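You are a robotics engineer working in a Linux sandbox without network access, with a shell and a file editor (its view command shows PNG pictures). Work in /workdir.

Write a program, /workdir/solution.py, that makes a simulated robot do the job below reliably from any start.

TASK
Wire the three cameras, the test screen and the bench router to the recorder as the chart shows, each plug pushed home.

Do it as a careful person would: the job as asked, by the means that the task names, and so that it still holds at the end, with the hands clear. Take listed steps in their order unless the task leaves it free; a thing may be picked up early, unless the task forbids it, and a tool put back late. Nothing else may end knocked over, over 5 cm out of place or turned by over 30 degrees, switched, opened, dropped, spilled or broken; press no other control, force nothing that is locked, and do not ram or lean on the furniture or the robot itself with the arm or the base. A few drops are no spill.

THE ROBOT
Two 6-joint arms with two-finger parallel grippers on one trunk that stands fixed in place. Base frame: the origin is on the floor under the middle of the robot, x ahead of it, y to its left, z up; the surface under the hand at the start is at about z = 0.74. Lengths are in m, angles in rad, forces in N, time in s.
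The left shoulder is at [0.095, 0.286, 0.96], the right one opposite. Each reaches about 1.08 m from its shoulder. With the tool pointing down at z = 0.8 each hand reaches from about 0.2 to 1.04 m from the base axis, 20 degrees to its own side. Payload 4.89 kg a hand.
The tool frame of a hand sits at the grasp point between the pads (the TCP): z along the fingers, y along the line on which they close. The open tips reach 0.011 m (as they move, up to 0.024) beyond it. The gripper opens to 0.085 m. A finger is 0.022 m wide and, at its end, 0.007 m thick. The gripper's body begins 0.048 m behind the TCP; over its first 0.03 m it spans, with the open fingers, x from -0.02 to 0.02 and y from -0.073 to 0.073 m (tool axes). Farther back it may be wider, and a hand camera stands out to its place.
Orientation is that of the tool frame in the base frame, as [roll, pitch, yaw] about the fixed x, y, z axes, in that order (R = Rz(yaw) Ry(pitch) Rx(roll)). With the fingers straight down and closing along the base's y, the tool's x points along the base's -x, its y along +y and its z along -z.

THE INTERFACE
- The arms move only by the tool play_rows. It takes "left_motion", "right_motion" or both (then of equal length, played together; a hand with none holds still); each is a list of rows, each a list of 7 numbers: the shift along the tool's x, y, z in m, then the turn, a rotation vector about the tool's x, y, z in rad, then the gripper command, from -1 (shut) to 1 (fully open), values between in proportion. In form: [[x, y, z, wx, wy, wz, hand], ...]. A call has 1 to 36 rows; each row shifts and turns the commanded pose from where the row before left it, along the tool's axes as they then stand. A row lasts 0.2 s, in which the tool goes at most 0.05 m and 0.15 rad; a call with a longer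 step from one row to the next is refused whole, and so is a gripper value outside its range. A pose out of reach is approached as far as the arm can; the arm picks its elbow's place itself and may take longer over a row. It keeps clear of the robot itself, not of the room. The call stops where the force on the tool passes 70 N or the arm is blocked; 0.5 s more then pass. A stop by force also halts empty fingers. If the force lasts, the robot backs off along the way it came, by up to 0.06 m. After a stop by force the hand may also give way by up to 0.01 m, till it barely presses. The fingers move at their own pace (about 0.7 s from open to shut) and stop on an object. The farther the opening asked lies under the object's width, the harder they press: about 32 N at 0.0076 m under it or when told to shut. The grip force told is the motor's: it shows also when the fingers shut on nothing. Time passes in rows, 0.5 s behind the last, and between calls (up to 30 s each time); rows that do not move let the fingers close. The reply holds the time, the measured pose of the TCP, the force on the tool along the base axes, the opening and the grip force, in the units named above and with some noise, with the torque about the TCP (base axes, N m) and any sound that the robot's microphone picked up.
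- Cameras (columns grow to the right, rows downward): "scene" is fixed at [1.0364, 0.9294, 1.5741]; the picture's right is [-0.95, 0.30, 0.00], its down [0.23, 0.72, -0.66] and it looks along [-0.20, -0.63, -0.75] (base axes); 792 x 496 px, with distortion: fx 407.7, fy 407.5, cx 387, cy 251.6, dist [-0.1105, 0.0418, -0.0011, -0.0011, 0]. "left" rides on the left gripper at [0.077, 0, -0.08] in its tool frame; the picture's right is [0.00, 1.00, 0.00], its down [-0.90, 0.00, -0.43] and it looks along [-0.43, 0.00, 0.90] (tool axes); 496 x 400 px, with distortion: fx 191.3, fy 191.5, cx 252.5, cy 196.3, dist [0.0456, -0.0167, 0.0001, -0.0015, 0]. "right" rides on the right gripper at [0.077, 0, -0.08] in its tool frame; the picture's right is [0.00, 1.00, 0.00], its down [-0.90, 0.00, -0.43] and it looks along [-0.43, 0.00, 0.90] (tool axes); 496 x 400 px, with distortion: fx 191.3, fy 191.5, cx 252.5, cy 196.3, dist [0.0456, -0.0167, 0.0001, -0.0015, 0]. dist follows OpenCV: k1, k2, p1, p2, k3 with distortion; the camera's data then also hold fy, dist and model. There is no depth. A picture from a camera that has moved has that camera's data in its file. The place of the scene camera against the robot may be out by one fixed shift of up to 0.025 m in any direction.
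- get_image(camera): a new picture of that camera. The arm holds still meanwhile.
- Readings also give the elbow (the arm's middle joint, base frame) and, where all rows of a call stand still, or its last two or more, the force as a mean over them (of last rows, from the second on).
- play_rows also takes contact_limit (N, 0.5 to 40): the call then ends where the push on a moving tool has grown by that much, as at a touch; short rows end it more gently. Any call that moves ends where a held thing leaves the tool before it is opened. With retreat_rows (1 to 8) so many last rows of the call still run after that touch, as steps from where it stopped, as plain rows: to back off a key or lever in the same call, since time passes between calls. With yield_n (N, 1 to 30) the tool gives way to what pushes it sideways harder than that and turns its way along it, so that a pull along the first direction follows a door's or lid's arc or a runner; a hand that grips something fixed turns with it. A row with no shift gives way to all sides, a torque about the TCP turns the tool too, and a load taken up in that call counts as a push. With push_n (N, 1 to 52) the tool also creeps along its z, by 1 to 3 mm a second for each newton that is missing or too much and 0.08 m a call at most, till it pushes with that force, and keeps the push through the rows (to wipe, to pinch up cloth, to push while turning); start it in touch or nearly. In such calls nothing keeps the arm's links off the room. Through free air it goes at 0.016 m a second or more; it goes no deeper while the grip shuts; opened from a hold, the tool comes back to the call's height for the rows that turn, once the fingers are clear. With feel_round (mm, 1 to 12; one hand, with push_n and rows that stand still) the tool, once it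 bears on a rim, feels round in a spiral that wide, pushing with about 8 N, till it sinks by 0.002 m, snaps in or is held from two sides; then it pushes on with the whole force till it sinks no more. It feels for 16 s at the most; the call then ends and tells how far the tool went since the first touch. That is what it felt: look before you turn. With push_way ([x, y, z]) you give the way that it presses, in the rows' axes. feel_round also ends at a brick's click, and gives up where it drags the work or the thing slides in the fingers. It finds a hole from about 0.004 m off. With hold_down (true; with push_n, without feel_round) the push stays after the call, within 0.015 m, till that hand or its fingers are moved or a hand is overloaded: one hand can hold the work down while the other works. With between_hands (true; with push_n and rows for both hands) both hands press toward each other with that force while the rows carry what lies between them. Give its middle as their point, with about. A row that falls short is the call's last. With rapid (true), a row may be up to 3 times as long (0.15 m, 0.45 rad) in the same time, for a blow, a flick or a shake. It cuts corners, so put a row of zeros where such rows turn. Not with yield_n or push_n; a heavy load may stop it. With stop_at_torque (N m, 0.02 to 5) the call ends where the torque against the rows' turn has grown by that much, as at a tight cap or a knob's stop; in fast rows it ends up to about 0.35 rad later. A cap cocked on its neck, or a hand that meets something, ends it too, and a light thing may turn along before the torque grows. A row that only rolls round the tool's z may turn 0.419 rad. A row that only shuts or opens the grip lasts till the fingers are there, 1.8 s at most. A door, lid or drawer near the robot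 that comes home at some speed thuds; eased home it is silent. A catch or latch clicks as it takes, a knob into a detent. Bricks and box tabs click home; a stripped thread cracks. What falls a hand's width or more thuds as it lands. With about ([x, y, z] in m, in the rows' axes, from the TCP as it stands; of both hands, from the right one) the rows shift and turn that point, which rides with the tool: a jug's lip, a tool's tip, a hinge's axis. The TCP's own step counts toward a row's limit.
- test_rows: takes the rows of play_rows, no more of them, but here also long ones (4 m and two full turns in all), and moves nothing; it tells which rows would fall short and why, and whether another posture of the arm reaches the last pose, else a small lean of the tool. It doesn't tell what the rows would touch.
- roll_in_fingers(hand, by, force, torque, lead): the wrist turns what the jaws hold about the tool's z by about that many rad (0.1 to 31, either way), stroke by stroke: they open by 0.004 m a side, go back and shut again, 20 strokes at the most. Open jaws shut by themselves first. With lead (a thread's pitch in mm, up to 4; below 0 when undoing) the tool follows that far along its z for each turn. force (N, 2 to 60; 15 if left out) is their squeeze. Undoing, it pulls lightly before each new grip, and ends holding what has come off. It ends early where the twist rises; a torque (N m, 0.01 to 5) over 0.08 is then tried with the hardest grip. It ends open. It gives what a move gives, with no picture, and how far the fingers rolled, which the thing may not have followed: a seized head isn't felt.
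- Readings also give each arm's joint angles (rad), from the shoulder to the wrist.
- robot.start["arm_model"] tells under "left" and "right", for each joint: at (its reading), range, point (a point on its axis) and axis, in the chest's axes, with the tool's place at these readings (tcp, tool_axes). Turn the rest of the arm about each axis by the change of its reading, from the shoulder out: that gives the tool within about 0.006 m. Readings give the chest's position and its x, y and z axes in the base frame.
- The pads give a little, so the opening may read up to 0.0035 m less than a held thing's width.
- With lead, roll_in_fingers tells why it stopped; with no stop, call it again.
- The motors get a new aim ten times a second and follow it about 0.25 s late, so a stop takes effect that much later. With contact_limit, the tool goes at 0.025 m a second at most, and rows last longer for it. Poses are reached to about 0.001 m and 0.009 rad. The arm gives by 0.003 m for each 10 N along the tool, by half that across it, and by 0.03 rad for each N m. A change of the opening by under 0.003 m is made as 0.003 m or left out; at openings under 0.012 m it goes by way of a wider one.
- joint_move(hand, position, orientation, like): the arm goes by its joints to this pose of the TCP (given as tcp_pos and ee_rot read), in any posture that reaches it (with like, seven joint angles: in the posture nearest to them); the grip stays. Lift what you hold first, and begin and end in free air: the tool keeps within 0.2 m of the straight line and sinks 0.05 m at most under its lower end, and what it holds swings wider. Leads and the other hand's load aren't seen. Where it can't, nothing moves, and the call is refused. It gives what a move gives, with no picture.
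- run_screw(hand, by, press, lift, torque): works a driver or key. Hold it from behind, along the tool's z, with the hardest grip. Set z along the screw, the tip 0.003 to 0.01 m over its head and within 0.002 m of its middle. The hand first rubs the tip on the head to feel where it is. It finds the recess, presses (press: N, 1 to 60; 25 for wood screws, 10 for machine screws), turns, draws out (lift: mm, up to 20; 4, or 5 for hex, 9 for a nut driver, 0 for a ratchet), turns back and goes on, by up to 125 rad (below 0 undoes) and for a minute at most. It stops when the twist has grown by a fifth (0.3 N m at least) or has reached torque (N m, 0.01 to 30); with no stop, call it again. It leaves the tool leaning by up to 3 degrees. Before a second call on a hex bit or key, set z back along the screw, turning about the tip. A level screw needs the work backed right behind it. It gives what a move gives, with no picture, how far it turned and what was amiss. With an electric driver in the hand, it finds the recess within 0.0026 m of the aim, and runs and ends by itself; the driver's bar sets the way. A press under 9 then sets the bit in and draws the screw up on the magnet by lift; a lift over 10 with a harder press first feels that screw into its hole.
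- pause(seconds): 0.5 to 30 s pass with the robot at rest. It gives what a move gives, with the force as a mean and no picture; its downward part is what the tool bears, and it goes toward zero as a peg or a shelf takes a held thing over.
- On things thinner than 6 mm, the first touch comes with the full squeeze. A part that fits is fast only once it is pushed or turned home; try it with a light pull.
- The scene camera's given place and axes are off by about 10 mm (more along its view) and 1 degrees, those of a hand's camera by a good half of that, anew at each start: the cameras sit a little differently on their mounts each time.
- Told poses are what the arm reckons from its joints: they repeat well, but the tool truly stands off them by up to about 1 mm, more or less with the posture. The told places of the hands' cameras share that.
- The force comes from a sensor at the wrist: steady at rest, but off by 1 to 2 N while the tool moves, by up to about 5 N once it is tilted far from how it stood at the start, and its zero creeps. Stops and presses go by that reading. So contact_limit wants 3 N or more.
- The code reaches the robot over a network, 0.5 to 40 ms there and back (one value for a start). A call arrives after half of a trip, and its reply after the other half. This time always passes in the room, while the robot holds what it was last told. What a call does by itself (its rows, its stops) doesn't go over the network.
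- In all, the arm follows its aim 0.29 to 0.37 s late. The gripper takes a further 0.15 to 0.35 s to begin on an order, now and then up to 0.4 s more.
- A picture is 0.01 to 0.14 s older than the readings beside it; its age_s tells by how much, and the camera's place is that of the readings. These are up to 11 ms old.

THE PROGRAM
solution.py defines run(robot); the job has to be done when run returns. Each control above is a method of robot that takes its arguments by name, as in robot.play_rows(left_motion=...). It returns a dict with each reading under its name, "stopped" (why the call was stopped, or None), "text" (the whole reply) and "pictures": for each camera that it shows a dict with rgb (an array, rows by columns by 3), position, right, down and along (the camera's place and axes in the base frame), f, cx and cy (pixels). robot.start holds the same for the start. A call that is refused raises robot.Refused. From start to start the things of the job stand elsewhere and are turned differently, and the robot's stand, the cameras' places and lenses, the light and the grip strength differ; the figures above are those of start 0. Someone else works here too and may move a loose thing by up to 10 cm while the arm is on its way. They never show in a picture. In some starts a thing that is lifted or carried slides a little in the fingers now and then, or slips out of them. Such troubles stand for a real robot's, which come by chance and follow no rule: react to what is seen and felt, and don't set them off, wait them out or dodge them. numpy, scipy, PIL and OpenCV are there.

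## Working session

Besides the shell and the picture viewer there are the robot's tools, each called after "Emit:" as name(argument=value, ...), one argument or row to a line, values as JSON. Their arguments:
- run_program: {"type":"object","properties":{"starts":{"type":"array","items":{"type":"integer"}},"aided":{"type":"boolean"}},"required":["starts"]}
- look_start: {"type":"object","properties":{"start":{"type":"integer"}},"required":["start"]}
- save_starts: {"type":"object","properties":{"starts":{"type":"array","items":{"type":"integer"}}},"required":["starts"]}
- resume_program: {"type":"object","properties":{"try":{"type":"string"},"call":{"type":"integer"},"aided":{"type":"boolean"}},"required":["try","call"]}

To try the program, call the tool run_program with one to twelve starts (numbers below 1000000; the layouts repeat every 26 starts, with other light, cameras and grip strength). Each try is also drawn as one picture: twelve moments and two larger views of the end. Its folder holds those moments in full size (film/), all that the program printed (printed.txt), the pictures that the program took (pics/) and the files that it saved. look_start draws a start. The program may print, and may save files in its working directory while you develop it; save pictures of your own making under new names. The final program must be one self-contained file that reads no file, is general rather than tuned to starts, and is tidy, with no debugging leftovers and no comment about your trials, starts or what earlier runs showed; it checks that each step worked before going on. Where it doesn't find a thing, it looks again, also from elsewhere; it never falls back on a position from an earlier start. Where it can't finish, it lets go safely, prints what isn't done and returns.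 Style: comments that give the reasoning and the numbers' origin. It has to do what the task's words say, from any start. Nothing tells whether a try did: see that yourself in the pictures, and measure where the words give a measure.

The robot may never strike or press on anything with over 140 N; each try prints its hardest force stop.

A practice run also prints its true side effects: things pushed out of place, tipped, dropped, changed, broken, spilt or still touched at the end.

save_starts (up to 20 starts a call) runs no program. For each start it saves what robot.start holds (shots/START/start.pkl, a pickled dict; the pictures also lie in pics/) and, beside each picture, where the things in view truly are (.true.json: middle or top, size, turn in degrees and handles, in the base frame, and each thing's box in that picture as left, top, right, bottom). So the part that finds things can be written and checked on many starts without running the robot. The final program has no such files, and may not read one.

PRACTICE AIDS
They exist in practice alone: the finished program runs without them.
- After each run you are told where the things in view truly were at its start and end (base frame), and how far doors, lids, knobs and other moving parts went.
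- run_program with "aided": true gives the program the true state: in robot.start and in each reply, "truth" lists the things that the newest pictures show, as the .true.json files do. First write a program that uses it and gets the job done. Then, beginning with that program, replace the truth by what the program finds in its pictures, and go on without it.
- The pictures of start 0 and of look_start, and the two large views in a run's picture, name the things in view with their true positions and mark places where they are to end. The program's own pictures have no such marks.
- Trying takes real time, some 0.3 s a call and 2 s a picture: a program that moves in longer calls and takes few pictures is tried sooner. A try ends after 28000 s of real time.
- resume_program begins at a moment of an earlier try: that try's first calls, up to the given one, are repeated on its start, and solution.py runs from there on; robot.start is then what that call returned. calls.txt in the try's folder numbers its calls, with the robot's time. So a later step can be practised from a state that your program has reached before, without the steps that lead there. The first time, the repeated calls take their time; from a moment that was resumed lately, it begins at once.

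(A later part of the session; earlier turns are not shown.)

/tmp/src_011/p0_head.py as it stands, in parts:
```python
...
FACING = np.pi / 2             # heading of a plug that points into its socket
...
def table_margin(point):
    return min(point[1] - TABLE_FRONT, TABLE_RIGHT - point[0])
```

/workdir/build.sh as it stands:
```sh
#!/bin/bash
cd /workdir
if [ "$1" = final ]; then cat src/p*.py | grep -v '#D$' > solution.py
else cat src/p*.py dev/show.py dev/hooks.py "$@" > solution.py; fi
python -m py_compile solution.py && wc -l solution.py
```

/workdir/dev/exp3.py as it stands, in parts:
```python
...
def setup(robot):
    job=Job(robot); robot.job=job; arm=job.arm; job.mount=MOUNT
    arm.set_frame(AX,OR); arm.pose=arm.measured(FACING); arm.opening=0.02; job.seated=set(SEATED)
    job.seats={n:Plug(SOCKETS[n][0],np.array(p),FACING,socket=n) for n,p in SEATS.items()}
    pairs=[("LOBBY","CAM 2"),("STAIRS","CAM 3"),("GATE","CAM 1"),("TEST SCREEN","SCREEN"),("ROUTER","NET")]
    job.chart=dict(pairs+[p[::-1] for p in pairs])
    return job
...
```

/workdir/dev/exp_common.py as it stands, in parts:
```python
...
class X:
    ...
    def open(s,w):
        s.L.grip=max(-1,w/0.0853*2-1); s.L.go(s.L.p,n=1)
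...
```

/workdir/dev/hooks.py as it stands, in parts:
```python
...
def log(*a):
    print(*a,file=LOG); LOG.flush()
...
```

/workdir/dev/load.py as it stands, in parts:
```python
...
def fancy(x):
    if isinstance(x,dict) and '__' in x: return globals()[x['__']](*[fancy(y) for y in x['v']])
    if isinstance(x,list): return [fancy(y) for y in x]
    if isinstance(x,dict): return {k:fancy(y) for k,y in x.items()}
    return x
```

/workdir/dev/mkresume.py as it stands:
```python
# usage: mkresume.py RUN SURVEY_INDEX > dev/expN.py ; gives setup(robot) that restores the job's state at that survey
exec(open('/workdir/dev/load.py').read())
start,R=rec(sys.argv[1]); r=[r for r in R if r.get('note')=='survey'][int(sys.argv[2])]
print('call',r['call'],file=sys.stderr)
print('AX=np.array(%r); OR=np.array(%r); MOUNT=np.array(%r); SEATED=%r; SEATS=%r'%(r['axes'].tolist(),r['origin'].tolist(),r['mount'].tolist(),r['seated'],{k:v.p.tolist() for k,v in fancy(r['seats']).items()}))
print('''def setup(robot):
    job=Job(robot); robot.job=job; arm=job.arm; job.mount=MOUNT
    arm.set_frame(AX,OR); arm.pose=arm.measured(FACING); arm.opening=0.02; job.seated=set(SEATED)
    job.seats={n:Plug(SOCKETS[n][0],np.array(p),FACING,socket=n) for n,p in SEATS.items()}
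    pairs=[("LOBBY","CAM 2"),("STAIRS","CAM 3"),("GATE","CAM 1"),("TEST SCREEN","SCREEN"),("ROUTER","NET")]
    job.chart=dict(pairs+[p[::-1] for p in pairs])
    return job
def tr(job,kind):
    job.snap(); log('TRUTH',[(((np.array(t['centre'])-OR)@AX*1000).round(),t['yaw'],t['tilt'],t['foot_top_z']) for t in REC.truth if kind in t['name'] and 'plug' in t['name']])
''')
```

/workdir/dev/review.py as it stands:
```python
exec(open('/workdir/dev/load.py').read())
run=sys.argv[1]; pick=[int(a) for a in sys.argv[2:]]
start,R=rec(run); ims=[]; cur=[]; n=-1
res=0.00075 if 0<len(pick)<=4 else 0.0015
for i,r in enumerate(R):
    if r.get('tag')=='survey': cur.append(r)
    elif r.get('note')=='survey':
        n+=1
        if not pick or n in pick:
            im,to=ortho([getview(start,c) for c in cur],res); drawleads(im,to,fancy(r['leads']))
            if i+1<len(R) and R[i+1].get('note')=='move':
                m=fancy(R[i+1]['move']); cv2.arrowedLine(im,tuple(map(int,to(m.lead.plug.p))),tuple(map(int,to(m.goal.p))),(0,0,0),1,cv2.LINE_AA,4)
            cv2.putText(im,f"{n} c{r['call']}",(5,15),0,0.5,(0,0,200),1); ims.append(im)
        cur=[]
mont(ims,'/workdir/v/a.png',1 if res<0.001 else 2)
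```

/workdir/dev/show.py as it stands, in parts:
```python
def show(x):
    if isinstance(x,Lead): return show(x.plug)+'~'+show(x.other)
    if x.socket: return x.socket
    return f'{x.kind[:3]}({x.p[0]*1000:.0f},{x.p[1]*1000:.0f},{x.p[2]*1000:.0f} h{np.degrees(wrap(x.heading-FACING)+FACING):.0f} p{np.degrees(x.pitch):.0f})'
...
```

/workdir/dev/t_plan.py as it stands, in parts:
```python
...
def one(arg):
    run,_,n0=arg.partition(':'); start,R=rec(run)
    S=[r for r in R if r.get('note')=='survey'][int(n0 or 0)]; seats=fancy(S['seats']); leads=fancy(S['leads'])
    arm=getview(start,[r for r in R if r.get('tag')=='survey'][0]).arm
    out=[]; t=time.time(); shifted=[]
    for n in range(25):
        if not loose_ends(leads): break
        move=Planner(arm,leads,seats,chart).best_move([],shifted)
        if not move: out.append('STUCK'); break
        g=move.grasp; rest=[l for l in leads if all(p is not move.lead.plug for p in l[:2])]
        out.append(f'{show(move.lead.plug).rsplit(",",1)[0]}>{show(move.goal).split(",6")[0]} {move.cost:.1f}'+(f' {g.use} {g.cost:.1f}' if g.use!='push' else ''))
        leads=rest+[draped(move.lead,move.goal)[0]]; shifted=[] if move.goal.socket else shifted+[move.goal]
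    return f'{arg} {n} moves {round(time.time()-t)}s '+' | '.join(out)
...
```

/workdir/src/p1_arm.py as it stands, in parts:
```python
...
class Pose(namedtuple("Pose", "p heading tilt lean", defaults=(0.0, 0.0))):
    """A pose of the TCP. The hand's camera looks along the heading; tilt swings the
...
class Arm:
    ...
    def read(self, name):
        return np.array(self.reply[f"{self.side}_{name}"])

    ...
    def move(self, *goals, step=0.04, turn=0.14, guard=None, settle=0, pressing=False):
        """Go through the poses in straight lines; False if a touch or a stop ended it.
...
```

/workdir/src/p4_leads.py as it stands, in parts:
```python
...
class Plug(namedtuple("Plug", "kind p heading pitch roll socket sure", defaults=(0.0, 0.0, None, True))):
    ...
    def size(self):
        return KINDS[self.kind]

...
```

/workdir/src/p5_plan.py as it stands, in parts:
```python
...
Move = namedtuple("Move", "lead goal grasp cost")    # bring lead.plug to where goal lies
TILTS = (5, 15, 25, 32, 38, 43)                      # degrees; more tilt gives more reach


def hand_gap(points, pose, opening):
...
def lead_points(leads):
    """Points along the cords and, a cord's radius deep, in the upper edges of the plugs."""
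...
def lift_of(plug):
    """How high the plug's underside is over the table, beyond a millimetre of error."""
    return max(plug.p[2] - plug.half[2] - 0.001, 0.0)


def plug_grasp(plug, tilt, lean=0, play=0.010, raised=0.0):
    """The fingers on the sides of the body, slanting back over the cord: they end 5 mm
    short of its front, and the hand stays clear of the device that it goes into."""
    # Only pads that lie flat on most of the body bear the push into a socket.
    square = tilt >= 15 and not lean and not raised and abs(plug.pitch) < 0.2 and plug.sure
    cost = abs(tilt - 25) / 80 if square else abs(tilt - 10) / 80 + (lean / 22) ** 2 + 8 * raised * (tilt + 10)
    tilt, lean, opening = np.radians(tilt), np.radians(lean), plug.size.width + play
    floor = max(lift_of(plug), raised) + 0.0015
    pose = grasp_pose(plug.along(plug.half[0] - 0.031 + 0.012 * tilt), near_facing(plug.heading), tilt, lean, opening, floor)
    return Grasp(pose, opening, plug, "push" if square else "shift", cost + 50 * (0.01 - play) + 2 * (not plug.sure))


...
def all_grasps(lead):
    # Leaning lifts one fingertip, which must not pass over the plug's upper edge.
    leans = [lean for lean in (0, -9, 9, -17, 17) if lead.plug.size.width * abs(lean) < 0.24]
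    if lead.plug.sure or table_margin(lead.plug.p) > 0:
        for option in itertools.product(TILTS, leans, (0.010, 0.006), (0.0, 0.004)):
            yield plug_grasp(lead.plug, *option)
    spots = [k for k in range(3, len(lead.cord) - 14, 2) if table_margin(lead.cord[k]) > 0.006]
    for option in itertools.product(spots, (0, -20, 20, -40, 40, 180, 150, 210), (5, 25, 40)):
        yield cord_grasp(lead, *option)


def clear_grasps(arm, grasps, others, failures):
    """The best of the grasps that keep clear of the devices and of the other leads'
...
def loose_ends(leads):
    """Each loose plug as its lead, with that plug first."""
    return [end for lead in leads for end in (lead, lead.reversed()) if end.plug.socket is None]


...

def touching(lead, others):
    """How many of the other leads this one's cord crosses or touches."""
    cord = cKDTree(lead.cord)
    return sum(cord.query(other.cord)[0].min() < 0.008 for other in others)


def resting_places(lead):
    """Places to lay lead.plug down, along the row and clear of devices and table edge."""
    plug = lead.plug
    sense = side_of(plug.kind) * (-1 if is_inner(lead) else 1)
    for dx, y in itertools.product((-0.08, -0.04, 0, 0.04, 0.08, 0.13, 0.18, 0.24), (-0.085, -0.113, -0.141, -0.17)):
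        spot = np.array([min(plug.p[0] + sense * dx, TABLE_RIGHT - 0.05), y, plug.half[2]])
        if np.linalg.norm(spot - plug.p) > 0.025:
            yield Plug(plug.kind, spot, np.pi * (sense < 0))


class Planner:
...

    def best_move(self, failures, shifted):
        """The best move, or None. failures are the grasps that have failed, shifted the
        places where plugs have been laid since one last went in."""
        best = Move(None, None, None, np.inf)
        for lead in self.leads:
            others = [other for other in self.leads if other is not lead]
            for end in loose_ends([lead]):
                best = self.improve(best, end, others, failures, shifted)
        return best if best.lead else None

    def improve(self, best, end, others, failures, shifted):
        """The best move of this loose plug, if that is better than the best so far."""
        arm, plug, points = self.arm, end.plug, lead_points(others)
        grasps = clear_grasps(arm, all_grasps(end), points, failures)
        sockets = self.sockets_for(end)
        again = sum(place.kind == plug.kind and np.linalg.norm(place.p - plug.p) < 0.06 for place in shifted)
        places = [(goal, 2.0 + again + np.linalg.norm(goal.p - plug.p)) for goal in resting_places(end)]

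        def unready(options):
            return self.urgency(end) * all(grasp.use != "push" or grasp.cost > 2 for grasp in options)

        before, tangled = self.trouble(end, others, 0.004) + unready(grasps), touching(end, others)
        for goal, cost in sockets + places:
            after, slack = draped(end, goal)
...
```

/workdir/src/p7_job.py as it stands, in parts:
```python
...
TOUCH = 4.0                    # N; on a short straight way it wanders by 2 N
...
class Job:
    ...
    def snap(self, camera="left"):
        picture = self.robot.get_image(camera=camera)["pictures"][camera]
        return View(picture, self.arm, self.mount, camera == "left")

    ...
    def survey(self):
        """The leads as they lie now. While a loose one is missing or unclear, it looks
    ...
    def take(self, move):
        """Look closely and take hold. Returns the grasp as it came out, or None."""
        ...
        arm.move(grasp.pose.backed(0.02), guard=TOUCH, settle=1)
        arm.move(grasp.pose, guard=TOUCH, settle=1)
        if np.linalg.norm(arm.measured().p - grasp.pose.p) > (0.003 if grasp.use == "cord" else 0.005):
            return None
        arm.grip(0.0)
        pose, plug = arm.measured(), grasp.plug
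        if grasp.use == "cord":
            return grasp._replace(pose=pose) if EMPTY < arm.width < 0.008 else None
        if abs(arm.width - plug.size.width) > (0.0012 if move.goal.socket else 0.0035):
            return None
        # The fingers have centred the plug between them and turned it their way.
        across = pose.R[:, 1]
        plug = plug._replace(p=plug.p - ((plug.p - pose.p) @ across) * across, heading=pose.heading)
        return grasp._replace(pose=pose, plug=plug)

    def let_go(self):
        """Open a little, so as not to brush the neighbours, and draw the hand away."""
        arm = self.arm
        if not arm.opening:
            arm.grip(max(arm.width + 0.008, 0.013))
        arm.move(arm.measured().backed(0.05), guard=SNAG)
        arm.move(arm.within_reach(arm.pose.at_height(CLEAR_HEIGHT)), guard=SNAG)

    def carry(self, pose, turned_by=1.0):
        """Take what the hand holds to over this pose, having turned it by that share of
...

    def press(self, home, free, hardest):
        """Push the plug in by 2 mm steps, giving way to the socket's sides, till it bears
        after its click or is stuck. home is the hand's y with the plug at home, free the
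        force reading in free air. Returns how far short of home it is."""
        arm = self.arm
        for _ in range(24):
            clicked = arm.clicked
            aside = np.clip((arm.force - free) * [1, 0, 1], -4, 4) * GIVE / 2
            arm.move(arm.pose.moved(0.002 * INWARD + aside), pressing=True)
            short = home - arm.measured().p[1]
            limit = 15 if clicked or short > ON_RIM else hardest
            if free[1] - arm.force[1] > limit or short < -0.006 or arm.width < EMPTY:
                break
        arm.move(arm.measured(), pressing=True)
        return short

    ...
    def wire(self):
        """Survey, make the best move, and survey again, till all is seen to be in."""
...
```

```bash
cd /workdir && python - <<'EOF'
import re
p='src/p5_plan.py'; s=open(p).read()
old=s[s.index("    # Leaning lifts one fingertip"):s.index("    spots = [k for k in range(3")]
new='''    size = lead.plug.size
    if lead.plug.sure or table_margin(lead.plug.p) > 0:
        for tilt, lean, play, raised in itertools.product(TILTS, (0, -9, 9, -17, 17), (0.010, 0.006), (0.0, 0.004)):
            # Leaning lifts one fingertip, which has to stay 3 mm under the plug's upper edge.
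            if FLOOR + raised + (size.width + 0.013) * np.sin(np.radians(abs(lean))) < size.height - 0.003:
                yield plug_grasp(lead.plug, tilt, lean, play, raised)
'''
s=s.replace(old,new)
s=s.replace("floor = max(lift_of(plug), raised) + 0.0015","floor = max(lift_of(plug), raised) + FLOOR")
s=s.replace("""# degrees; more tilt gives more reach
""","""# degrees; more tilt gives more reach
FLOOR = 0.0015                                       # the fingertips' height beside a plug
""")
old=s[s.index("        again = sum(place.kind"):s.index("        def unready")]
new='''        effort = self.shift_cost(end, others, shifted)
        places = [(goal, effort + np.linalg.norm(goal.p - plug.p)) for goal in resting_places(end)]

'''
s=s.replace(old,new)
s=s.replace('''    def best_move(self, failures, shifted):''','''    def shift_cost(self, end, others, shifted):
        """The cost of laying this plug elsewhere; it grows when that was done before. Two
        loose cords that are wound round each other drag each other back, and pulling does
        not part them till one is plugged in."""
        plug, cost = end.plug, 2.0
        alike = [other.plug for other in loose_ends(others) if other.plug.kind == plug.kind]
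        wound = touching(end, [other for other in others if len(loose_ends([other])) == 2])
        for place in shifted:
            if place.kind == plug.kind and np.linalg.norm(place.p - plug.p) < 0.06:
                cost += 1.0
            elif (place.kind == plug.kind and np.cos(place.heading - plug.heading) > 0
                  and all(np.linalg.norm(place.p - other.p) > 0.03 for other in alike)):
                cost += 10.0 if wound else 1.0
        return cost

    def best_move(self, failures, shifted):''')
open(p,'w').write(s)
p='dev/t_plan.py'; s=open(p).read()
s=s.replace("out=[]; t=time.time(); shifted=[]","""out=[]; t=time.time(); shifted=[]
    for r in R:
        if r is S: break
        if r.get('note')=='move':
            g=fancy(r['move']).goal; shifted=[] if g.socket else shifted+[g]""")
s=s.replace("for n in range(25):","for n in range(int(os.environ.get('N',25))):")
open(p,'w').write(s)
EOF
N=5 python dev/t_plan.py 013_start8:0 013_start8:1 013_start8:3 013_start8:4 013_start8:5 013_start8:6 013_start14:2 013_start14:3; python dev/review.py 013_start14 0 1 2 3 5 6
```

```text
013_start8:0 4 moves 7s yel(-55,-38>yel(-295,-113 -2.6 shift 0.7 | blu(482,-51>blu(562,-170 -1.2 shift 0.2 | bla(149,-108>SCREEN -0.2 | blu(188,-56>NET 0.0 | yel(22,-187>yel(62,-170 0.1 shift 0.9
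013_start8:1 4 moves 7s bla(550,-110>bla(565,-85 -0.3 | blu(300,-60>blu(540,-170 0.1 | yel(-260,-180>yel(-340,-85 -2.3 | yel(51,-133>CAM 1 0.3 | yel(98,-97>CAM 2 -0.1
013_start8:3 4 moves 7s blu(301,-60>blu(541,-170 0.6 | yel(-260,-180>yel(-340,-85 -1.6 shift 0.4 | yel(65,-168>CAM 1 0.1 | bla(169,-106>SCREEN 1.4 | blu(140,-136>blu(140,-170 0.2 shift 0.7
013_start8:4 4 moves 6s blu(152,-97>blu(72,-85 -4.6 cord 2.3 | yel(275,-157>CAM 1 -3.3 | bla(188,-113>bla(188,-170 0.0 shift 0.3 | blu(72,-85>NET 0.5 | bla(188,-170>SCREEN 0.0
013_start8:5 4 moves 7s blu(-34,-83>blu(46,-85 -6.9 shift 1.0 | yel(92,-139>yel(132,-113 -0.8 shift 1.0 | yel(132,-113>CAM 1 -1.3 | bla(188,-113>bla(188,-141 -0.5 shift 0.3 | yel(61,-137>yel(101,-113 -0.1 shift 0.6
013_start8:6 4 moves 6s blu(175,-117>blu(135,-85 -4.3 shift 1.0 | yel(304,-169>CAM 1 -3.5 | bla(213,-108>bla(173,-141 -0.7 shift 0.3 | yel(85,-136>CAM 2 -0.5 | yel(65,-168>CAM 3 0.6
013_start14:2 4 moves 6s yel(-191,-112>yel(-321,-85 -3.6 | yel(41,-46>yel(121,-141 -0.1 shift 0.2 | yel(38,-155>CAM 1 -0.8 | bla(169,-106>SCREEN 0.3 | blu(133,-179>NET 0.0
013_start14:3 4 moves 7s bla(438,-89>bla(565,-85 -3.0 | yel(41,-47>yel(121,-141 -0.4 shift 0.2 | yel(38,-155>CAM 1 -0.8 | bla(170,-92>SCREEN 0.3 | blu(133,-179>NET 0.0
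```

View /workdir/v/a.png

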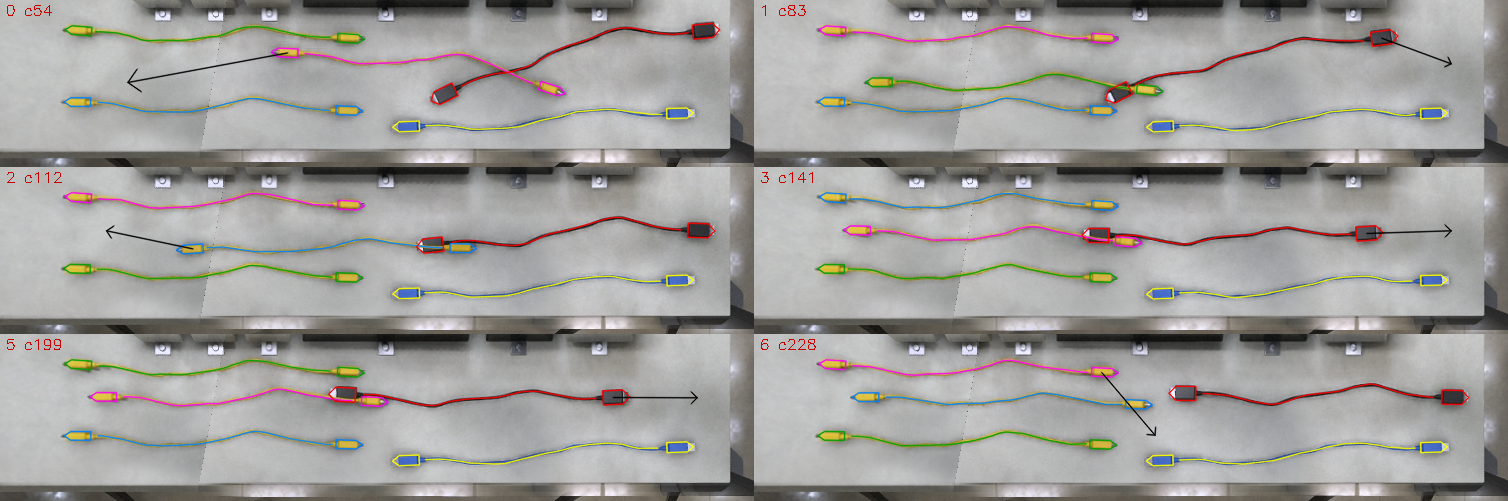

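```bash
cd /workdir && python - <<'EOF'
p='src/p5_plan.py'; s=open(p).read()
old=s[s.index("def touching"):s.index("def resting_places")]
new='''def touching(lead, others):
    """How many of the other leads this one crosses or touches."""
    points = cKDTree(lead_points([lead]))
    return sum(points.query(lead_points([other]))[0].min() < 0.008 for other in others)


'''
s=s.replace(old,new)
open(p,'w').write(s)
EOF
N=3 python dev/t_plan.py 013_start8:4 013_start14:2 013_start14:3 013_start14:1; ./build.sh
```

```text
013_start8:4 2 moves 4s blu(152,-97>blu(72,-85 -4.6 cord 2.3 | yel(275,-157>CAM 1 -1.8 | bla(188,-113>bla(188,-170 0.0 shift 0.3
013_start14:2 2 moves 4s yel(209,-111>yel(129,-85 -1.9 shift 0.7 | yel(41,-46>yel(81,-113 -0.7 shift 0.2 | yel(129,-85>CAM 1 -0.7
013_start14:3 2 moves 5s bla(36,-92>bla(116,-141 -1.6 cord 1.6 | blu(133,-179>NET -0.2 | bla(116,-141>SCREEN 0.0
013_start14:1 2 moves 4s bla(460,-46>bla(565,-85 -6.0 shift 0.2 | yel(41,-47>yel(81,-85 -1.7 shift 0.2 | yel(81,-85>CAM 1 0.1
1649 solution.py
```

Emit:
run_program(
  starts=[8,14,18,20,21,22,23,25],
  aided=true,
)

```text
start 8: the program ran to its end; ended at 1555 s after 817 calls; force stops 0; side effects: none; picture: runs/014_start8/film.png
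truly, at the start (base frame, m): yellow video lead middle [0.795, 0.481, 0.743]; yellow video plug middle [0.914, 0.638, 0.746], turned -42.0 degrees; yellow video plug middle [0.665, 0.335, 0.746], turned 131.0 degrees; yellow video lead middle [0.87, 0.534, 0.744]; yellow video plug middle [1.006, 0.674, 0.746], turned -49.0 degrees; yellow video plug middle [0.708, 0.444, 0.747], turned 100.0 degrees; yellow video lead middle [0.716, 0.266, 0.744]; yellow video plug middle [0.87, 0.393, 0.746], turned -49.0 degrees; yellow video plug middle [0.561, 0.141, 0.747], turned 130.0 degrees; black screen lead middle [0.533, 0.157, 0.743]; black screen plug middle [0.675, 0.298, 0.746], turned -45.0 degrees; black screen plug middle [0.392, 0.017, 0.746], turned 135.0 degrees; blue network lead middle [0.628, 0.156, 0.744]; blue network plug middle [0.783, 0.283, 0.747], turned -53.0 degrees; blue network plug middle [0.479, 0.021, 0.746], turned 133.0 degrees
truly, at the end (base frame, m): yellow video lead middle [0.809, 0.427, 0.76]; yellow video plug middle [0.957, 0.449, 0.78], turned -133.0 degrees; yellow video plug middle [0.788, 0.279, 0.78], turned -136.0 degrees; yellow video lead middle [0.865, 0.462, 0.759]; yellow video plug middle [1.014, 0.506, 0.779], turned -135.0 degrees; yellow video plug middle [0.817, 0.309, 0.78], turned -136.0 degrees; yellow video lead middle [0.81, 0.445, 0.775]; yellow video plug middle [0.901, 0.393, 0.78], turned -94.0 degrees; yellow video plug middle [0.847, 0.338, 0.78], turned -135.0 degrees; black screen lead middle [0.63, 0.262, 0.76]; black screen plug middle [0.749, 0.241, 0.78], turned -135.0 degrees; black screen plug middle [0.636, 0.128, 0.779], turned -135.0 degrees; blue network lead middle [0.574, 0.191, 0.761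]; blue network plug middle [0.714, 0.202, 0.78], turned -134.0 degrees; blue network plug middle [0.553, 0.041, 0.779], turned -135.0 degrees; sample lamp middle [1.333, 0.562, 0.888], turned -135.0 degrees
All ten plugs are home.

start 14: the program ran to its end; ended at 1206 s after 670 calls; force stops 0; side effects: none; picture: runs/014_start14/film.png
truly, at the start (base frame, m): yellow video lead middle [0.867, 0.546, 0.743]; yellow video plug middle [1.012, 0.683, 0.746], turned -47.0 degrees; yellow video plug middle [0.721, 0.41, 0.746], turned 133.0 degrees; yellow video lead middle [0.941, 0.469, 0.743]; yellow video plug middle [1.086, 0.606, 0.746], turned -47.0 degrees; yellow video plug middle [0.796, 0.332, 0.746], turned 133.0 degrees; yellow video lead middle [0.693, 0.28, 0.744]; yellow video plug middle [0.843, 0.411, 0.746], turned -48.0 degrees; yellow video plug middle [0.528, 0.171, 0.747], turned 116.0 degrees; black screen lead middle [0.545, 0.106, 0.743]; black screen plug middle [0.633, 0.286, 0.746], turned -18.0 degrees; black screen plug middle [0.427, -0.052, 0.746], turned 141.0 degrees; blue network lead middle [0.502, 0.211, 0.743]; blue network plug middle [0.638, 0.361, 0.746], turned -42.0 degrees; blue network plug middle [0.366, 0.061, 0.746], turned 138.0 degrees; caddy leaflet middle [0.828, -0.199, 0.873], turned 45.0 degrees
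truly, at the end (base frame, m): yellow video lead middle [0.814, 0.432, 0.768]; yellow video plug middle [0.958, 0.449, 0.78], turned -135.0 degrees; yellow video plug middle [0.787, 0.279, 0.78], turned -135.0 degrees; yellow video lead middle [0.809, 0.449, 0.76]; yellow video plug middle [0.901, 0.393, 0.78], turned -135.0 degrees; yellow video plug middle [0.847, 0.338, 0.78], turned -135.0 degrees; yellow video lead middle [0.865, 0.462, 0.762]; yellow video plug middle [1.014, 0.506, 0.779], turned -135.0 degrees; yellow video plug middle [0.817, 0.309, 0.78], turned -135.0 degrees; black screen lead middle [0.63, 0.262, 0.76]; black screen plug middle [0.749, 0.241, 0.78], turned -135.0 degrees; black screen plug middle [0.636, 0.128, 0.779], turned -135.0 degrees; blue network lead middle [0.573, 0.192, 0.763]; blue network plug middle [0.714, 0.202, 0.78], turned -134.0 degrees; blue network plug middle [0.553, 0.041, 0.78], turned -135.0 degrees; sample lamp middle [1.333, 0.562, 0.888], turned -135.0 degrees
All ten plugs are home.

start 18: the program ran to its end; ended at 929 s after 547 calls; force stops 0; side effects: none; picture: runs/014_start18/film.png
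truly, at the start (base frame, m): yellow video lead middle [0.83, 0.561, 0.743]; yellow video plug middle [0.972, 0.701, 0.746], turned -46.0 degrees; yellow video plug middle [0.687, 0.421, 0.746], turned 134.0 degrees; yellow video lead middle [0.872, 0.508, 0.743]; yellow video plug middle [1.027, 0.633, 0.746], turned -51.0 degrees; yellow video plug middle [0.717, 0.382, 0.746], turned 129.0 degrees; yellow video lead middle [0.725, 0.284, 0.743]; yellow video plug middle [0.864, 0.427, 0.746], turned -44.0 degrees; yellow video plug middle [0.585, 0.142, 0.746], turned 136.0 degrees; black screen lead middle [0.537, 0.155, 0.743]; black screen plug middle [0.681, 0.293, 0.746], turned -46.0 degrees; black screen plug middle [0.393, 0.017, 0.746], turned 134.0 degrees; blue network lead middle [0.513, 0.206, 0.743]; blue network plug middle [0.658, 0.348, 0.746], turned -45.0 degrees; blue network plug middle [0.369, 0.064, 0.746], turned 135.0 degrees; caddy leaflet middle [0.828, -0.199, 0.873], turned 45.0 degrees
truly, at the end (base frame, m): yellow video lead middle [0.815, 0.429, 0.758]; yellow video plug middle [0.958, 0.449, 0.78], turned -135.0 degrees; yellow video plug middle [0.787, 0.279, 0.78], turned -135.0 degrees; yellow video lead middle [0.865, 0.462, 0.762]; yellow video plug middle [1.014, 0.506, 0.78], turned -135.0 degrees; yellow video plug middle [0.817, 0.309, 0.78], turned -135.0 degrees; yellow video lead middle [0.807, 0.448, 0.76]; yellow video plug middle [0.901, 0.393, 0.779], turned -135.0 degrees; yellow video plug middle [0.847, 0.338, 0.779], turned -135.0 degrees; black screen lead middle [0.63, 0.262, 0.76]; black screen plug middle [0.749, 0.241, 0.78], turned -135.0 degrees; black screen plug middle [0.636, 0.128, 0.78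], turned -135.0 degrees; blue network lead middle [0.574, 0.192, 0.763]; blue network plug middle [0.714, 0.202, 0.78], turned -135.0 degrees; blue network plug middle [0.553, 0.041, 0.78], turned -135.0 degrees; sample lamp middle [1.333, 0.562, 0.888], turned -135.0 degrees
All ten plugs are home.

start 20: the program ran to its end; ended at 962 s after 581 calls; force stops 0; side effects: none; picture: runs/014_start20/film.png
truly, at the start (base frame, m): yellow video lead middle [0.916, 0.575, 0.743]; yellow video plug middle [1.093, 0.666, 0.746], turned -61.0 degrees; yellow video plug middle [0.738, 0.483, 0.746], turned 119.0 degrees; yellow video lead middle [0.922, 0.58, 0.744]; yellow video plug middle [1.068, 0.708, 0.746], turned -59.0 degrees; yellow video plug middle [0.8, 0.423, 0.746], turned 145.0 degrees; yellow video lead middle [0.786, 0.415, 0.744]; yellow video plug middle [0.942, 0.532, 0.747], turned -63.0 degrees; yellow video plug middle [0.644, 0.277, 0.746], turned 131.0 degrees; black screen lead middle [0.508, 0.228, 0.743]; black screen plug middle [0.645, 0.373, 0.746], turned -43.0 degrees; black screen plug middle [0.37, 0.084, 0.746], turned 137.0 degrees; blue network lead middle [0.47, 0.282, 0.743]; blue network plug middle [0.613, 0.425, 0.746], turned -45.0 degrees; blue network plug middle [0.326, 0.139, 0.746], turned 135.0 degrees
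truly, at the end (base frame, m): yellow video lead middle [0.828, 0.499, 0.765]; yellow video plug middle [0.979, 0.542, 0.78], turned -135.0 degrees; yellow video plug middle [0.782, 0.344, 0.78], turned -135.0 degrees; yellow video lead middle [0.774, 0.485, 0.76]; yellow video plug middle [0.866, 0.428, 0.78], turned -135.0 degrees; yellow video plug middle [0.811, 0.374, 0.78], turned -135.0 degrees; yellow video lead middle [0.78, 0.465, 0.758]; yellow video plug middle [0.922, 0.485, 0.78], turned -135.0 degrees; yellow video plug middle [0.752, 0.315, 0.78], turned -135.0 degrees; black screen lead middle [0.594, 0.298, 0.76]; black screen plug middle [0.714, 0.277, 0.78], turned -135.0 degrees; black screen plug middle [0.601, 0.163, 0.78], turned -135.0 degrees; blue network lead middle [0.538, 0.228, 0.763]; blue network plug middle [0.679, 0.238, 0.78], turned -135.0 degrees; blue network plug middle [0.518, 0.076, 0.78], turned -135.0 degrees; sample lamp middle [1.297, 0.598, 0.888], turned -135.0 degrees
All ten plugs are home.

start 21: the program ran to its end; ended at 1034 s after 608 calls; force stops 0; side effects: none; picture: runs/014_start21/film.png
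truly, at the start (base frame, m): yellow video lead middle [0.838, 0.598, 0.744]; yellow video plug middle [1.009, 0.702, 0.746], turned -59.0 degrees; yellow video plug middle [0.662, 0.505, 0.746], turned 118.0 degrees; yellow video lead middle [0.775, 0.57, 0.743]; yellow video plug middle [0.907, 0.716, 0.746], turned -45.0 degrees; yellow video plug middle [0.633, 0.437, 0.746], turned 122.0 degrees; yellow video lead middle [0.692, 0.378, 0.743]; yellow video plug middle [0.849, 0.501, 0.746], turned -52.0 degrees; yellow video plug middle [0.534, 0.255, 0.746], turned 128.0 degrees; black screen lead middle [0.461, 0.206, 0.743]; black screen plug middle [0.576, 0.369, 0.746], turned -35.0 degrees; black screen plug middle [0.346, 0.043, 0.746], turned 145.0 degrees; blue network lead middle [0.427, 0.285, 0.743]; blue network plug middle [0.567, 0.431, 0.746], turned -44.0 degrees; blue network plug middle [0.286, 0.139, 0.746], turned 136.0 degrees; caddy leaflet middle [0.758, -0.128, 0.873], turned 45.0 degrees
truly, at the end (base frame, m): yellow video lead middle [0.745, 0.5, 0.758]; yellow video plug middle [0.887, 0.52, 0.78], turned -135.0 degrees; yellow video plug middle [0.717, 0.35, 0.779], turned -136.0 degrees; yellow video lead middle [0.794, 0.533, 0.76]; yellow video plug middle [0.944, 0.577, 0.78], turned -135.0 degrees; yellow video plug middle [0.747, 0.38, 0.779], turned -136.0 degrees; yellow video lead middle [0.737, 0.519, 0.762]; yellow video plug middle [0.831, 0.463, 0.78], turned -135.0 degrees; yellow video plug middle [0.776, 0.409, 0.78], turned -135.0 degrees; black screen lead middle [0.559, 0.333, 0.759]; black screen plug middle [0.678, 0.312, 0.78], turned -135.0 degrees; black screen plug middle [0.565, 0.199, 0.779],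 turned -135.0 degrees; blue network lead middle [0.502, 0.263, 0.763]; blue network plug middle [0.644, 0.273, 0.78], turned -134.0 degrees; blue network plug middle [0.483, 0.111, 0.78], turned -135.0 degrees; sample lamp middle [1.262, 0.633, 0.888], turned -135.0 degrees
All ten plugs are home.

start 22: the program ran to its end; ended at 935 s after 552 calls; force stops 0; side effects: none; picture: runs/014_start22/film.png
truly, at the start (base frame, m): yellow video lead middle [0.866, 0.405, 0.743]; yellow video plug middle [1.027, 0.523, 0.746], turned -54.0 degrees; yellow video plug middle [0.704, 0.287, 0.746], turned 126.0 degrees; yellow video lead middle [0.924, 0.501, 0.743]; yellow video plug middle [1.071, 0.636, 0.746], turned -47.0 degrees; yellow video plug middle [0.777, 0.366, 0.746], turned 133.0 degrees; yellow video lead middle [0.754, 0.234, 0.743]; yellow video plug middle [0.894, 0.377, 0.746], turned -44.0 degrees; yellow video plug middle [0.614, 0.091, 0.746], turned 136.0 degrees; black screen lead middle [0.588, 0.111, 0.743]; black screen plug middle [0.733, 0.247, 0.746], turned -47.0 degrees; black screen plug middle [0.443, -0.026, 0.746], turned 133.0 degrees; blue network lead middle [0.522, 0.183, 0.743]; blue network plug middle [0.666, 0.325, 0.746], turned -46.0 degrees; blue network plug middle [0.377, 0.042, 0.746], turned 134.0 degrees; caddy leaflet middle [0.864, -0.234, 0.873], turned 45.0 degrees
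truly, at the end (base frame, m): yellow video lead middle [0.851, 0.394, 0.759]; yellow video plug middle [0.993, 0.414, 0.78], turned -135.0 degrees; yellow video plug middle [0.823, 0.243, 0.78], turned -135.0 degrees; yellow video lead middle [0.848, 0.415, 0.76]; yellow video plug middle [0.937, 0.357, 0.78], turned -135.0 degrees; yellow video plug middle [0.882, 0.303, 0.78], turned -135.0 degrees; yellow video lead middle [0.898, 0.428, 0.766]; yellow video plug middle [1.05, 0.471, 0.78], turned -135.0 degrees; yellow video plug middle [0.853, 0.273, 0.78], turned -136.0 degrees; black screen lead middle [0.665, 0.227, 0.76]; black screen plug middle [0.785, 0.206, 0.78], turned -135.0 degrees; black screen plug middle [0.672, 0.092, 0.78], turned -135.0 degrees; blue network lead middle [0.609, 0.157, 0.763]; blue network plug middle [0.75, 0.167, 0.78], turned -135.0 degrees; blue network plug middle [0.589, 0.006, 0.78], turned -135.0 degrees; sample lamp middle [1.368, 0.527, 0.888], turned -135.0 degrees
All ten plugs are home.

start 23: the program ran to its end; ended at 1033 s after 598 calls; force stops 0; side effects: none; picture: runs/014_start23/film.png
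truly, at the start (base frame, m): yellow video lead middle [0.858, 0.558, 0.743]; yellow video plug middle [1.012, 0.685, 0.746], turned -50.0 degrees; yellow video plug middle [0.704, 0.43, 0.746], turned 130.0 degrees; yellow video lead middle [0.913, 0.467, 0.743]; yellow video plug middle [1.035, 0.624, 0.746], turned -38.0 degrees; yellow video plug middle [0.79, 0.309, 0.746], turned 142.0 degrees; yellow video lead middle [0.701, 0.269, 0.743]; yellow video plug middle [0.832, 0.419, 0.746], turned -41.0 degrees; yellow video plug middle [0.57, 0.119, 0.746], turned 139.0 degrees; black screen lead middle [0.561, 0.172, 0.743]; black screen plug middle [0.688, 0.327, 0.746], turned -39.0 degrees; black screen plug middle [0.435, 0.018, 0.746], turned 141.0 degrees; blue network lead middle [0.489, 0.19, 0.743]; blue network plug middle [0.635, 0.33, 0.746], turned -46.0 degrees; blue network plug middle [0.342, 0.05, 0.746], turned 134.0 degrees; caddy leaflet middle [0.828, -0.199, 0.873], turned 45.0 degrees
truly, at the end (base frame, m): yellow video lead middle [0.815, 0.429, 0.758]; yellow video plug middle [0.958, 0.449, 0.779], turned -134.0 degrees; yellow video plug middle [0.788, 0.279, 0.78], turned -136.0 degrees; yellow video lead middle [0.808, 0.449, 0.761]; yellow video plug middle [0.901, 0.393, 0.779], turned -135.0 degrees; yellow video plug middle [0.847, 0.338, 0.78], turned -135.0 degrees; yellow video lead middle [0.865, 0.463, 0.761]; yellow video plug middle [1.014, 0.506, 0.78], turned -135.0 degrees; yellow video plug middle [0.817, 0.309, 0.779], turned -136.0 degrees; black screen lead middle [0.63, 0.262, 0.76]; black screen plug middle [0.749, 0.241, 0.78], turned -135.0 degrees; black screen plug middle [0.636, 0.128, 0.779],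 turned -135.0 degrees; blue network lead middle [0.572, 0.191, 0.764]; blue network plug middle [0.714, 0.202, 0.78], turned -134.0 degrees; blue network plug middle [0.553, 0.04, 0.78], turned -134.0 degrees; sample lamp middle [1.333, 0.562, 0.888], turned -135.0 degrees
All ten plugs are home.

start 25: the program ran to its end; ended at 1051 s after 609 calls; force stops 0; side effects: none; picture: runs/014_start25/film.png
truly, at the start (base frame, m): yellow video lead middle [0.929, 0.543, 0.743]; yellow video plug middle [1.099, 0.649, 0.746], turned -58.0 degrees; yellow video plug middle [0.76, 0.437, 0.746], turned 122.0 degrees; yellow video lead middle [0.905, 0.472, 0.743]; yellow video plug middle [1.025, 0.631, 0.746], turned -37.0 degrees; yellow video plug middle [0.785, 0.312, 0.746], turned 143.0 degrees; yellow video lead middle [0.728, 0.27, 0.743]; yellow video plug middle [0.847, 0.43, 0.746], turned -37.0 degrees; yellow video plug middle [0.609, 0.109, 0.746], turned 143.0 degrees; black screen lead middle [0.579, 0.128, 0.743]; black screen plug middle [0.701, 0.285, 0.746], turned -38.0 degrees; black screen plug middle [0.457, -0.03, 0.746], turned 142.0 degrees; blue network lead middle [0.499, 0.195, 0.743]; blue network plug middle [0.636, 0.345, 0.746], turned -42.0 degrees; blue network plug middle [0.362, 0.046, 0.746], turned 138.0 degrees
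truly, at the end (base frame, m): yellow video lead middle [0.816, 0.429, 0.758]; yellow video plug middle [0.958, 0.449, 0.779], turned -135.0 degrees; yellow video plug middle [0.788, 0.279, 0.78], turned -135.0 degrees; yellow video lead middle [0.809, 0.449, 0.76]; yellow video plug middle [0.901, 0.393, 0.78], turned -135.0 degrees; yellow video plug middle [0.847, 0.338, 0.78], turned -135.0 degrees; yellow video lead middle [0.863, 0.462, 0.764]; yellow video plug middle [1.014, 0.506, 0.78], turned -135.0 degrees; yellow video plug middle [0.817, 0.309, 0.78], turned -135.0 degrees; black screen lead middle [0.629, 0.262, 0.76]; black screen plug middle [0.749, 0.241, 0.78], turned -136.0 degrees; black screen plug middle [0.636, 0.128, 0.78], turned -135.0 degrees; blue network lead middle [0.573, 0.192, 0.764]; blue network plug middle [0.715, 0.202, 0.78], turned -135.0 degrees; blue network plug middle [0.553, 0.041, 0.78], turned -135.0 degrees; sample lamp middle [1.333, 0.562, 0.888], turned -135.0 degrees
All ten plugs are home.
```

```bash
cd /workdir; cp -r src /tmp/src_014; ./lg.sh runs/014*; python dev/review.py 014_start8 3 4 5 6 7 8 9 10 12 14
```

```text
014_start14 | 0 y-49,-68>y-289,-113 | 1 k459,-46>k565,-85 s {6 6 6 36 9+22} | 2 y211,-112>y131,-85 s | 3 y41,-47>y81,-113 s | 4 y82,-111>CAM 1 | 5 y131,-83>CAM 2 | 6 k169,-106>SCREEN | 7 b132,-179>NET | 8 k445,-115>TEST SCREEN | 9 b462,-177>ROUTER | 10 y39,-155>CAM 3 | 11 y-243,-148>y-203,-170 s | 12 y-322,-40>GATE | 13 y-204,-169>STAIRS | 14 y-287,-121>LOBBY
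014_start18 | 0 y-75,-66>y-315,-141 {13 8+8 7+8 8 14+25} | 1 y73,-93>CAM 1 {14 11+12 8+12 8 13+26} | 2 y60,-138>CAM 2 | 3 k148,-101>SCREEN | 4 b128,-156>NET | 5 k448,-126>TEST SCREEN | 6 b458,-179>ROUTER | 7 y54,-187>CAM 3 | 8 y-326,-144>GATE | 9 y-234,-183>STAIRS | 10 y-290,-105>LOBBY
014_start20 {7+8 6+8 5 7 15} | 0 y-25,-144>y15,-170 s | 1 y-204,-35>y-244,-170 s | 2 y-26,-57>CAM 1 | 3 y17,-171>CAM 2 | 4 b105,-191>NET | 5 y134,-72>CAM 3 | 6 y-327,-87>GATE | 7 k118,-133>SCREEN | 8 y-253,-167>STAIRS | 9 y-261,-81>LOBBY | 10 k451,-131>TEST SCREEN | 11 b454,-199>ROUTER
014_start21 | 0 y-116,-28>y-356,-170 s {8 8+2 6+2 6 14+18} | 1 y13,-164>y53,-170 s | 2 k170,-129>SCREEN | 3 b134,-178>NET | 4 y32,-100>y72,-85 s {7 7+4 6+4 11 10} | 5 y73,-85>CAM 1 | 6 y82,-136>CAM 2 | 7 y56,-171>CAM 3 | 8 y-320,-176>GATE | 9 y-250,-95>STAIRS | 10 y-293,-140>LOBBY | 11 k443,-104>TEST SCREEN | 12 b467,-181>ROUTER
014_start22 | 0 y-61,-59>y-301,-170 s | 1 y30,-135>CAM 1 | 2 y77,-74>CAM 2 | 3 y137,-129>CAM 3 | 4 k144,-81>SCREEN | 5 b138,-184>NET | 6 y-312,-125>GATE | 7 y-245,-77>STAIRS | 8 k447,-115>TEST SCREEN | 9 b460,-193>ROUTER | 10 y-252,-181>LOBBY
014_start23 | 0 y-48,-83>y-288,-113 | 1 b156,-159>NET | 2 k120,-120>SCREEN | 3 y59,-34>y59,-141 s | 4 y61,-141>CAM 1 feel | 5 y104,-85>CAM 2 feel | 6 k448,-100>TEST SCREEN | 7 b468,-177>ROUTER feel | 8 y36,-182>CAM 3 feel | 9 y-332,-85>GATE | 10 y-243,-153>STAIRS | 11 y-288,-117>LOBBY
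014_start25 | 0 y-65,-80>y-305,-170 | 1 k140,-81>SCREEN | 2 b145,-169>NET | 3 y-10,-146>y30,-141 {9+12 8 7 12 9} | 4 y62,-40>y102,-170 s | 5 y104,-169>CAM 1 | 6 k438,-68>TEST SCREEN | 7 b467,-166>ROUTER | 8 y78,-78>CAM 2 c3.57 feel | 9 y33,-140>CAM 3 | 10 y-328,-100>GATE | 11 y-250,-92>STAIRS | 12 y-273,-166>LOBBY
014_start8 | 0 y-55,-38>y-295,-113 s | 1 k550,-110>k565,-85 | 2 y23,-188>y63,-170 s | 3 b302,-60>b542,-170 | 4 b152,-97>b72,-85 c | 5 y230,-118>y270,-141 c touch@209 | 6 k186,-120>k186,-170 s | 7 y255,-186>y255,-85 s | 8 y259,-83>CAM 1 | 9 b450,-156>b565,-170 | 10 y-36,-120>y-276,-85 s | 11 y65,-169>CAM 2 | 12 b171,-106>NET | 13 k184,-171>SCREEN | 14 y134,-141>CAM 3 | 15 k450,-123>TEST SCREEN | 16 y-275,-84>GATE | 17 y-231,-182>STAIRS feel | 18 y-273,-151>LOBBY | 19 b470,-171>ROUTER
```

View /workdir/v/a.png

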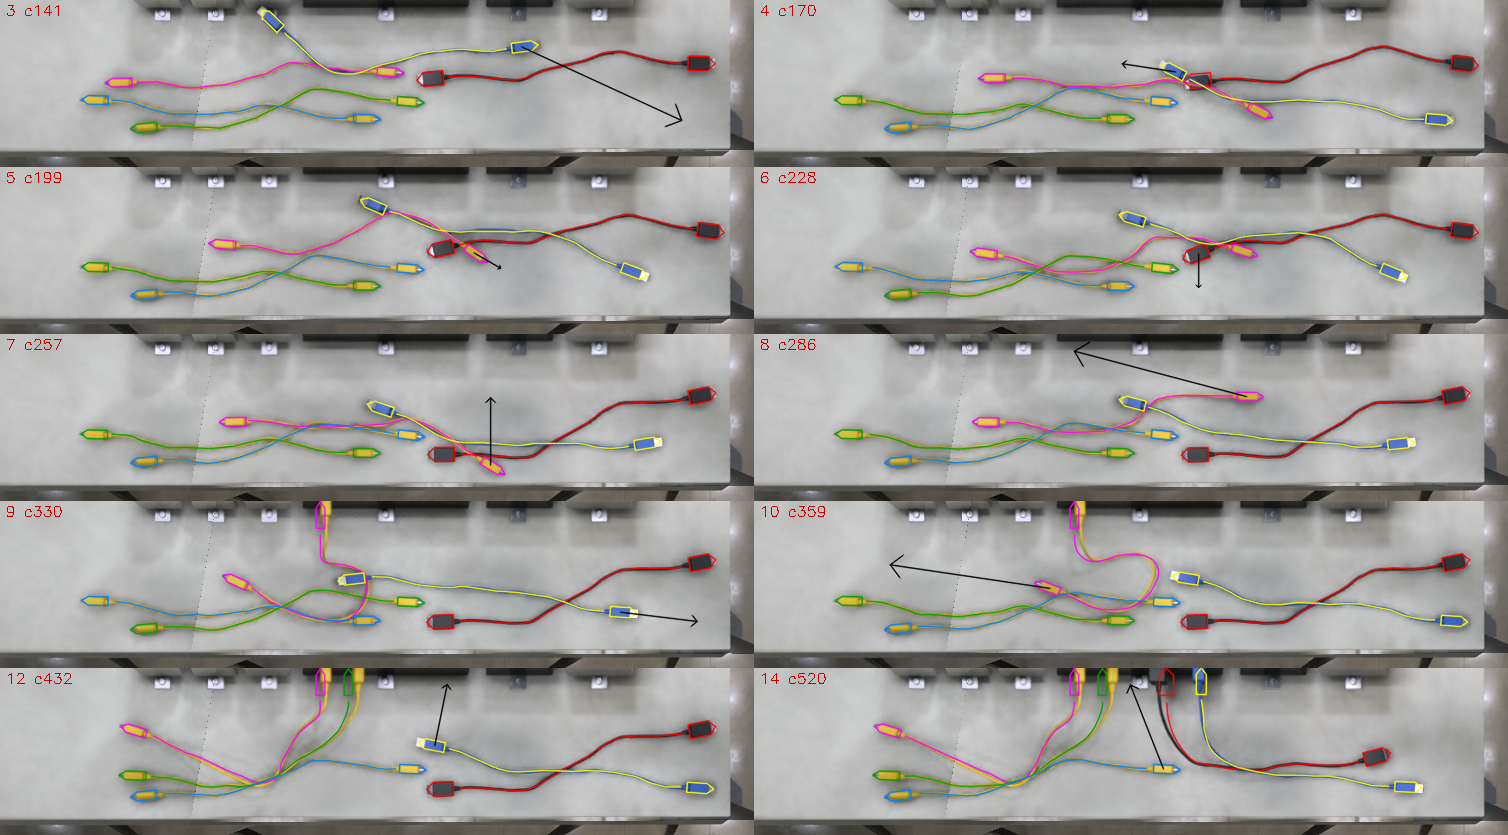

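```bash
cd /workdir && python - <<'EOF'
p='src/p7_job.py'; s=open(p).read()
s=s.replace('''        if abs(arm.width - plug.size.width) > (0.0012''','''        if abs(arm.width - plug.size.height) < 0.0008 < plug.size.width - plug.size.height:
            self.roll_over()
            return None
        if abs(arm.width - plug.size.width) > (0.0012''')
s=s.replace('''    def press(self, home''','''    def roll_over(self):
        """Lean the held plug, which lay on its narrow side, well past 45 degrees and let it
        down flat. If the cord's twist turns it back, it goes the other way next time."""
        arm = self.arm
        self.roll = -self.roll
        pose = Pose(np.array([min(arm.pose.p[0], 0.45), -0.12, 0.04]), FACING, 0.1, self.roll)
        if self.carry(pose):
            arm.move(pose, guard=TOUCH)

    def press(self, home''')
s=s.replace('''went in

''','''went in
        self.roll = 1.0                          # the lean with which a plug was last rolled over

''')
open(p,'w').write(s)
EOF
python dev/mkresume.py 014_start22 9 > dev/exp4.py; cat >> dev/exp4.py <<'EOF'
def _run(robot):
    job=setup(robot); arm=job.arm
    for k in range(2):
        leads=job.survey(); tr(job,'blue')
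        end=[e for e in loose_ends(leads) if e.plug.kind=='blue'][0]
        g=clear_grasps(arm,all_grasps(end),lead_points([l for l in leads if l.plug.kind!='blue']),[])[0]
        job.roll=-1.0
        log('MOVE exp',show(end.plug),g.use)
        got=job.take(Move(end,job.seats['ROUTER'],g,0))
        if got: job.roll_over()
        job.snap()
        job.let_go(); tr(job,'blue')
    global MOST_MOVES
    MOST_MOVES=5
    try: job.wire()
    except GiveUp as e: log(e)
    tr(job,'blue')
    pairs=[("LOBBY","CAM 3"),("STAIRS","CAM 2"),("GATE","CAM 1"),("TEST SCREEN","SCREEN"),("ROUTER","NET")]
    job.chart=dict(pairs+[p[::-1] for p in pairs])
    MOST_MOVES=8
    try: job.wire()
    except GiveUp as e: log(e)
EOF
./build.sh dev/exp4.py; cat dev/show.py
```

```text
1695 solution.py
def show(x):
    if isinstance(x,Lead): return show(x.plug)+'~'+show(x.other)
    if x.socket: return x.socket
    return f'{x.kind[:3]}({x.p[0]*1000:.0f},{x.p[1]*1000:.0f},{x.p[2]*1000:.0f} h{np.degrees(wrap(x.heading-FACING)+FACING):.0f} p{np.degrees(x.pitch):.0f})'
def truthplugs(T,fr):
    out=[]
    for t in T or []:
        if 'plug' in t['name']:
            k=t['name'].split()[0]; h=np.radians(t['yaw']+90)-np.arctan2(fr[0][1,0],fr[0][0,0])
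            c=np.array(t['centre']); c[2]=(c[2]+np.mean(t['foot_top_z']))/2
            out.append(Plug(k,(c-fr[1])@fr[0]-level(h)*(KINDS[k].nose-0.01)/2,h,np.radians(90-t['tilt'])))
    return out
def audit(leads,truths,fr):
    T=sum([truthplugs(t,fr) for t in truths],[]); s=''
    if not T: return s
    pairs=[truthplugs(t[i+1:i+3],fr) for t in truths if t for i in range(len(t)-2) if t[i]['name']=='yellow video lead' and t[i+1]['name']==t[i+2]['name']=='yellow video plug' and sum(x['name']=='yellow video lead' for x in t)==3]
    for l in leads:
        for p in l[:2]:
            tr=min((x for x in T if x.kind==p.kind),key=lambda x:np.linalg.norm(x.p-p.p),default=p)
            e=np.r_[(p.p-tr.p)*1000,np.degrees(wrap(p.heading-tr.heading))]
            s+=(' OFF '+show(p)+str(e.round()) if abs(e[:3]).max()>4 or abs(e[3])>10 else '')
        for a,b in pairs if l.plug.kind=='yellow' else []:
            hits=sum(np.linalg.norm(p.p-q.p)<0.008 for p in l[:2] for q in (a,b))
            if hits==1: s+=' MISPAIR '+show(l); break
    return scall 444
```

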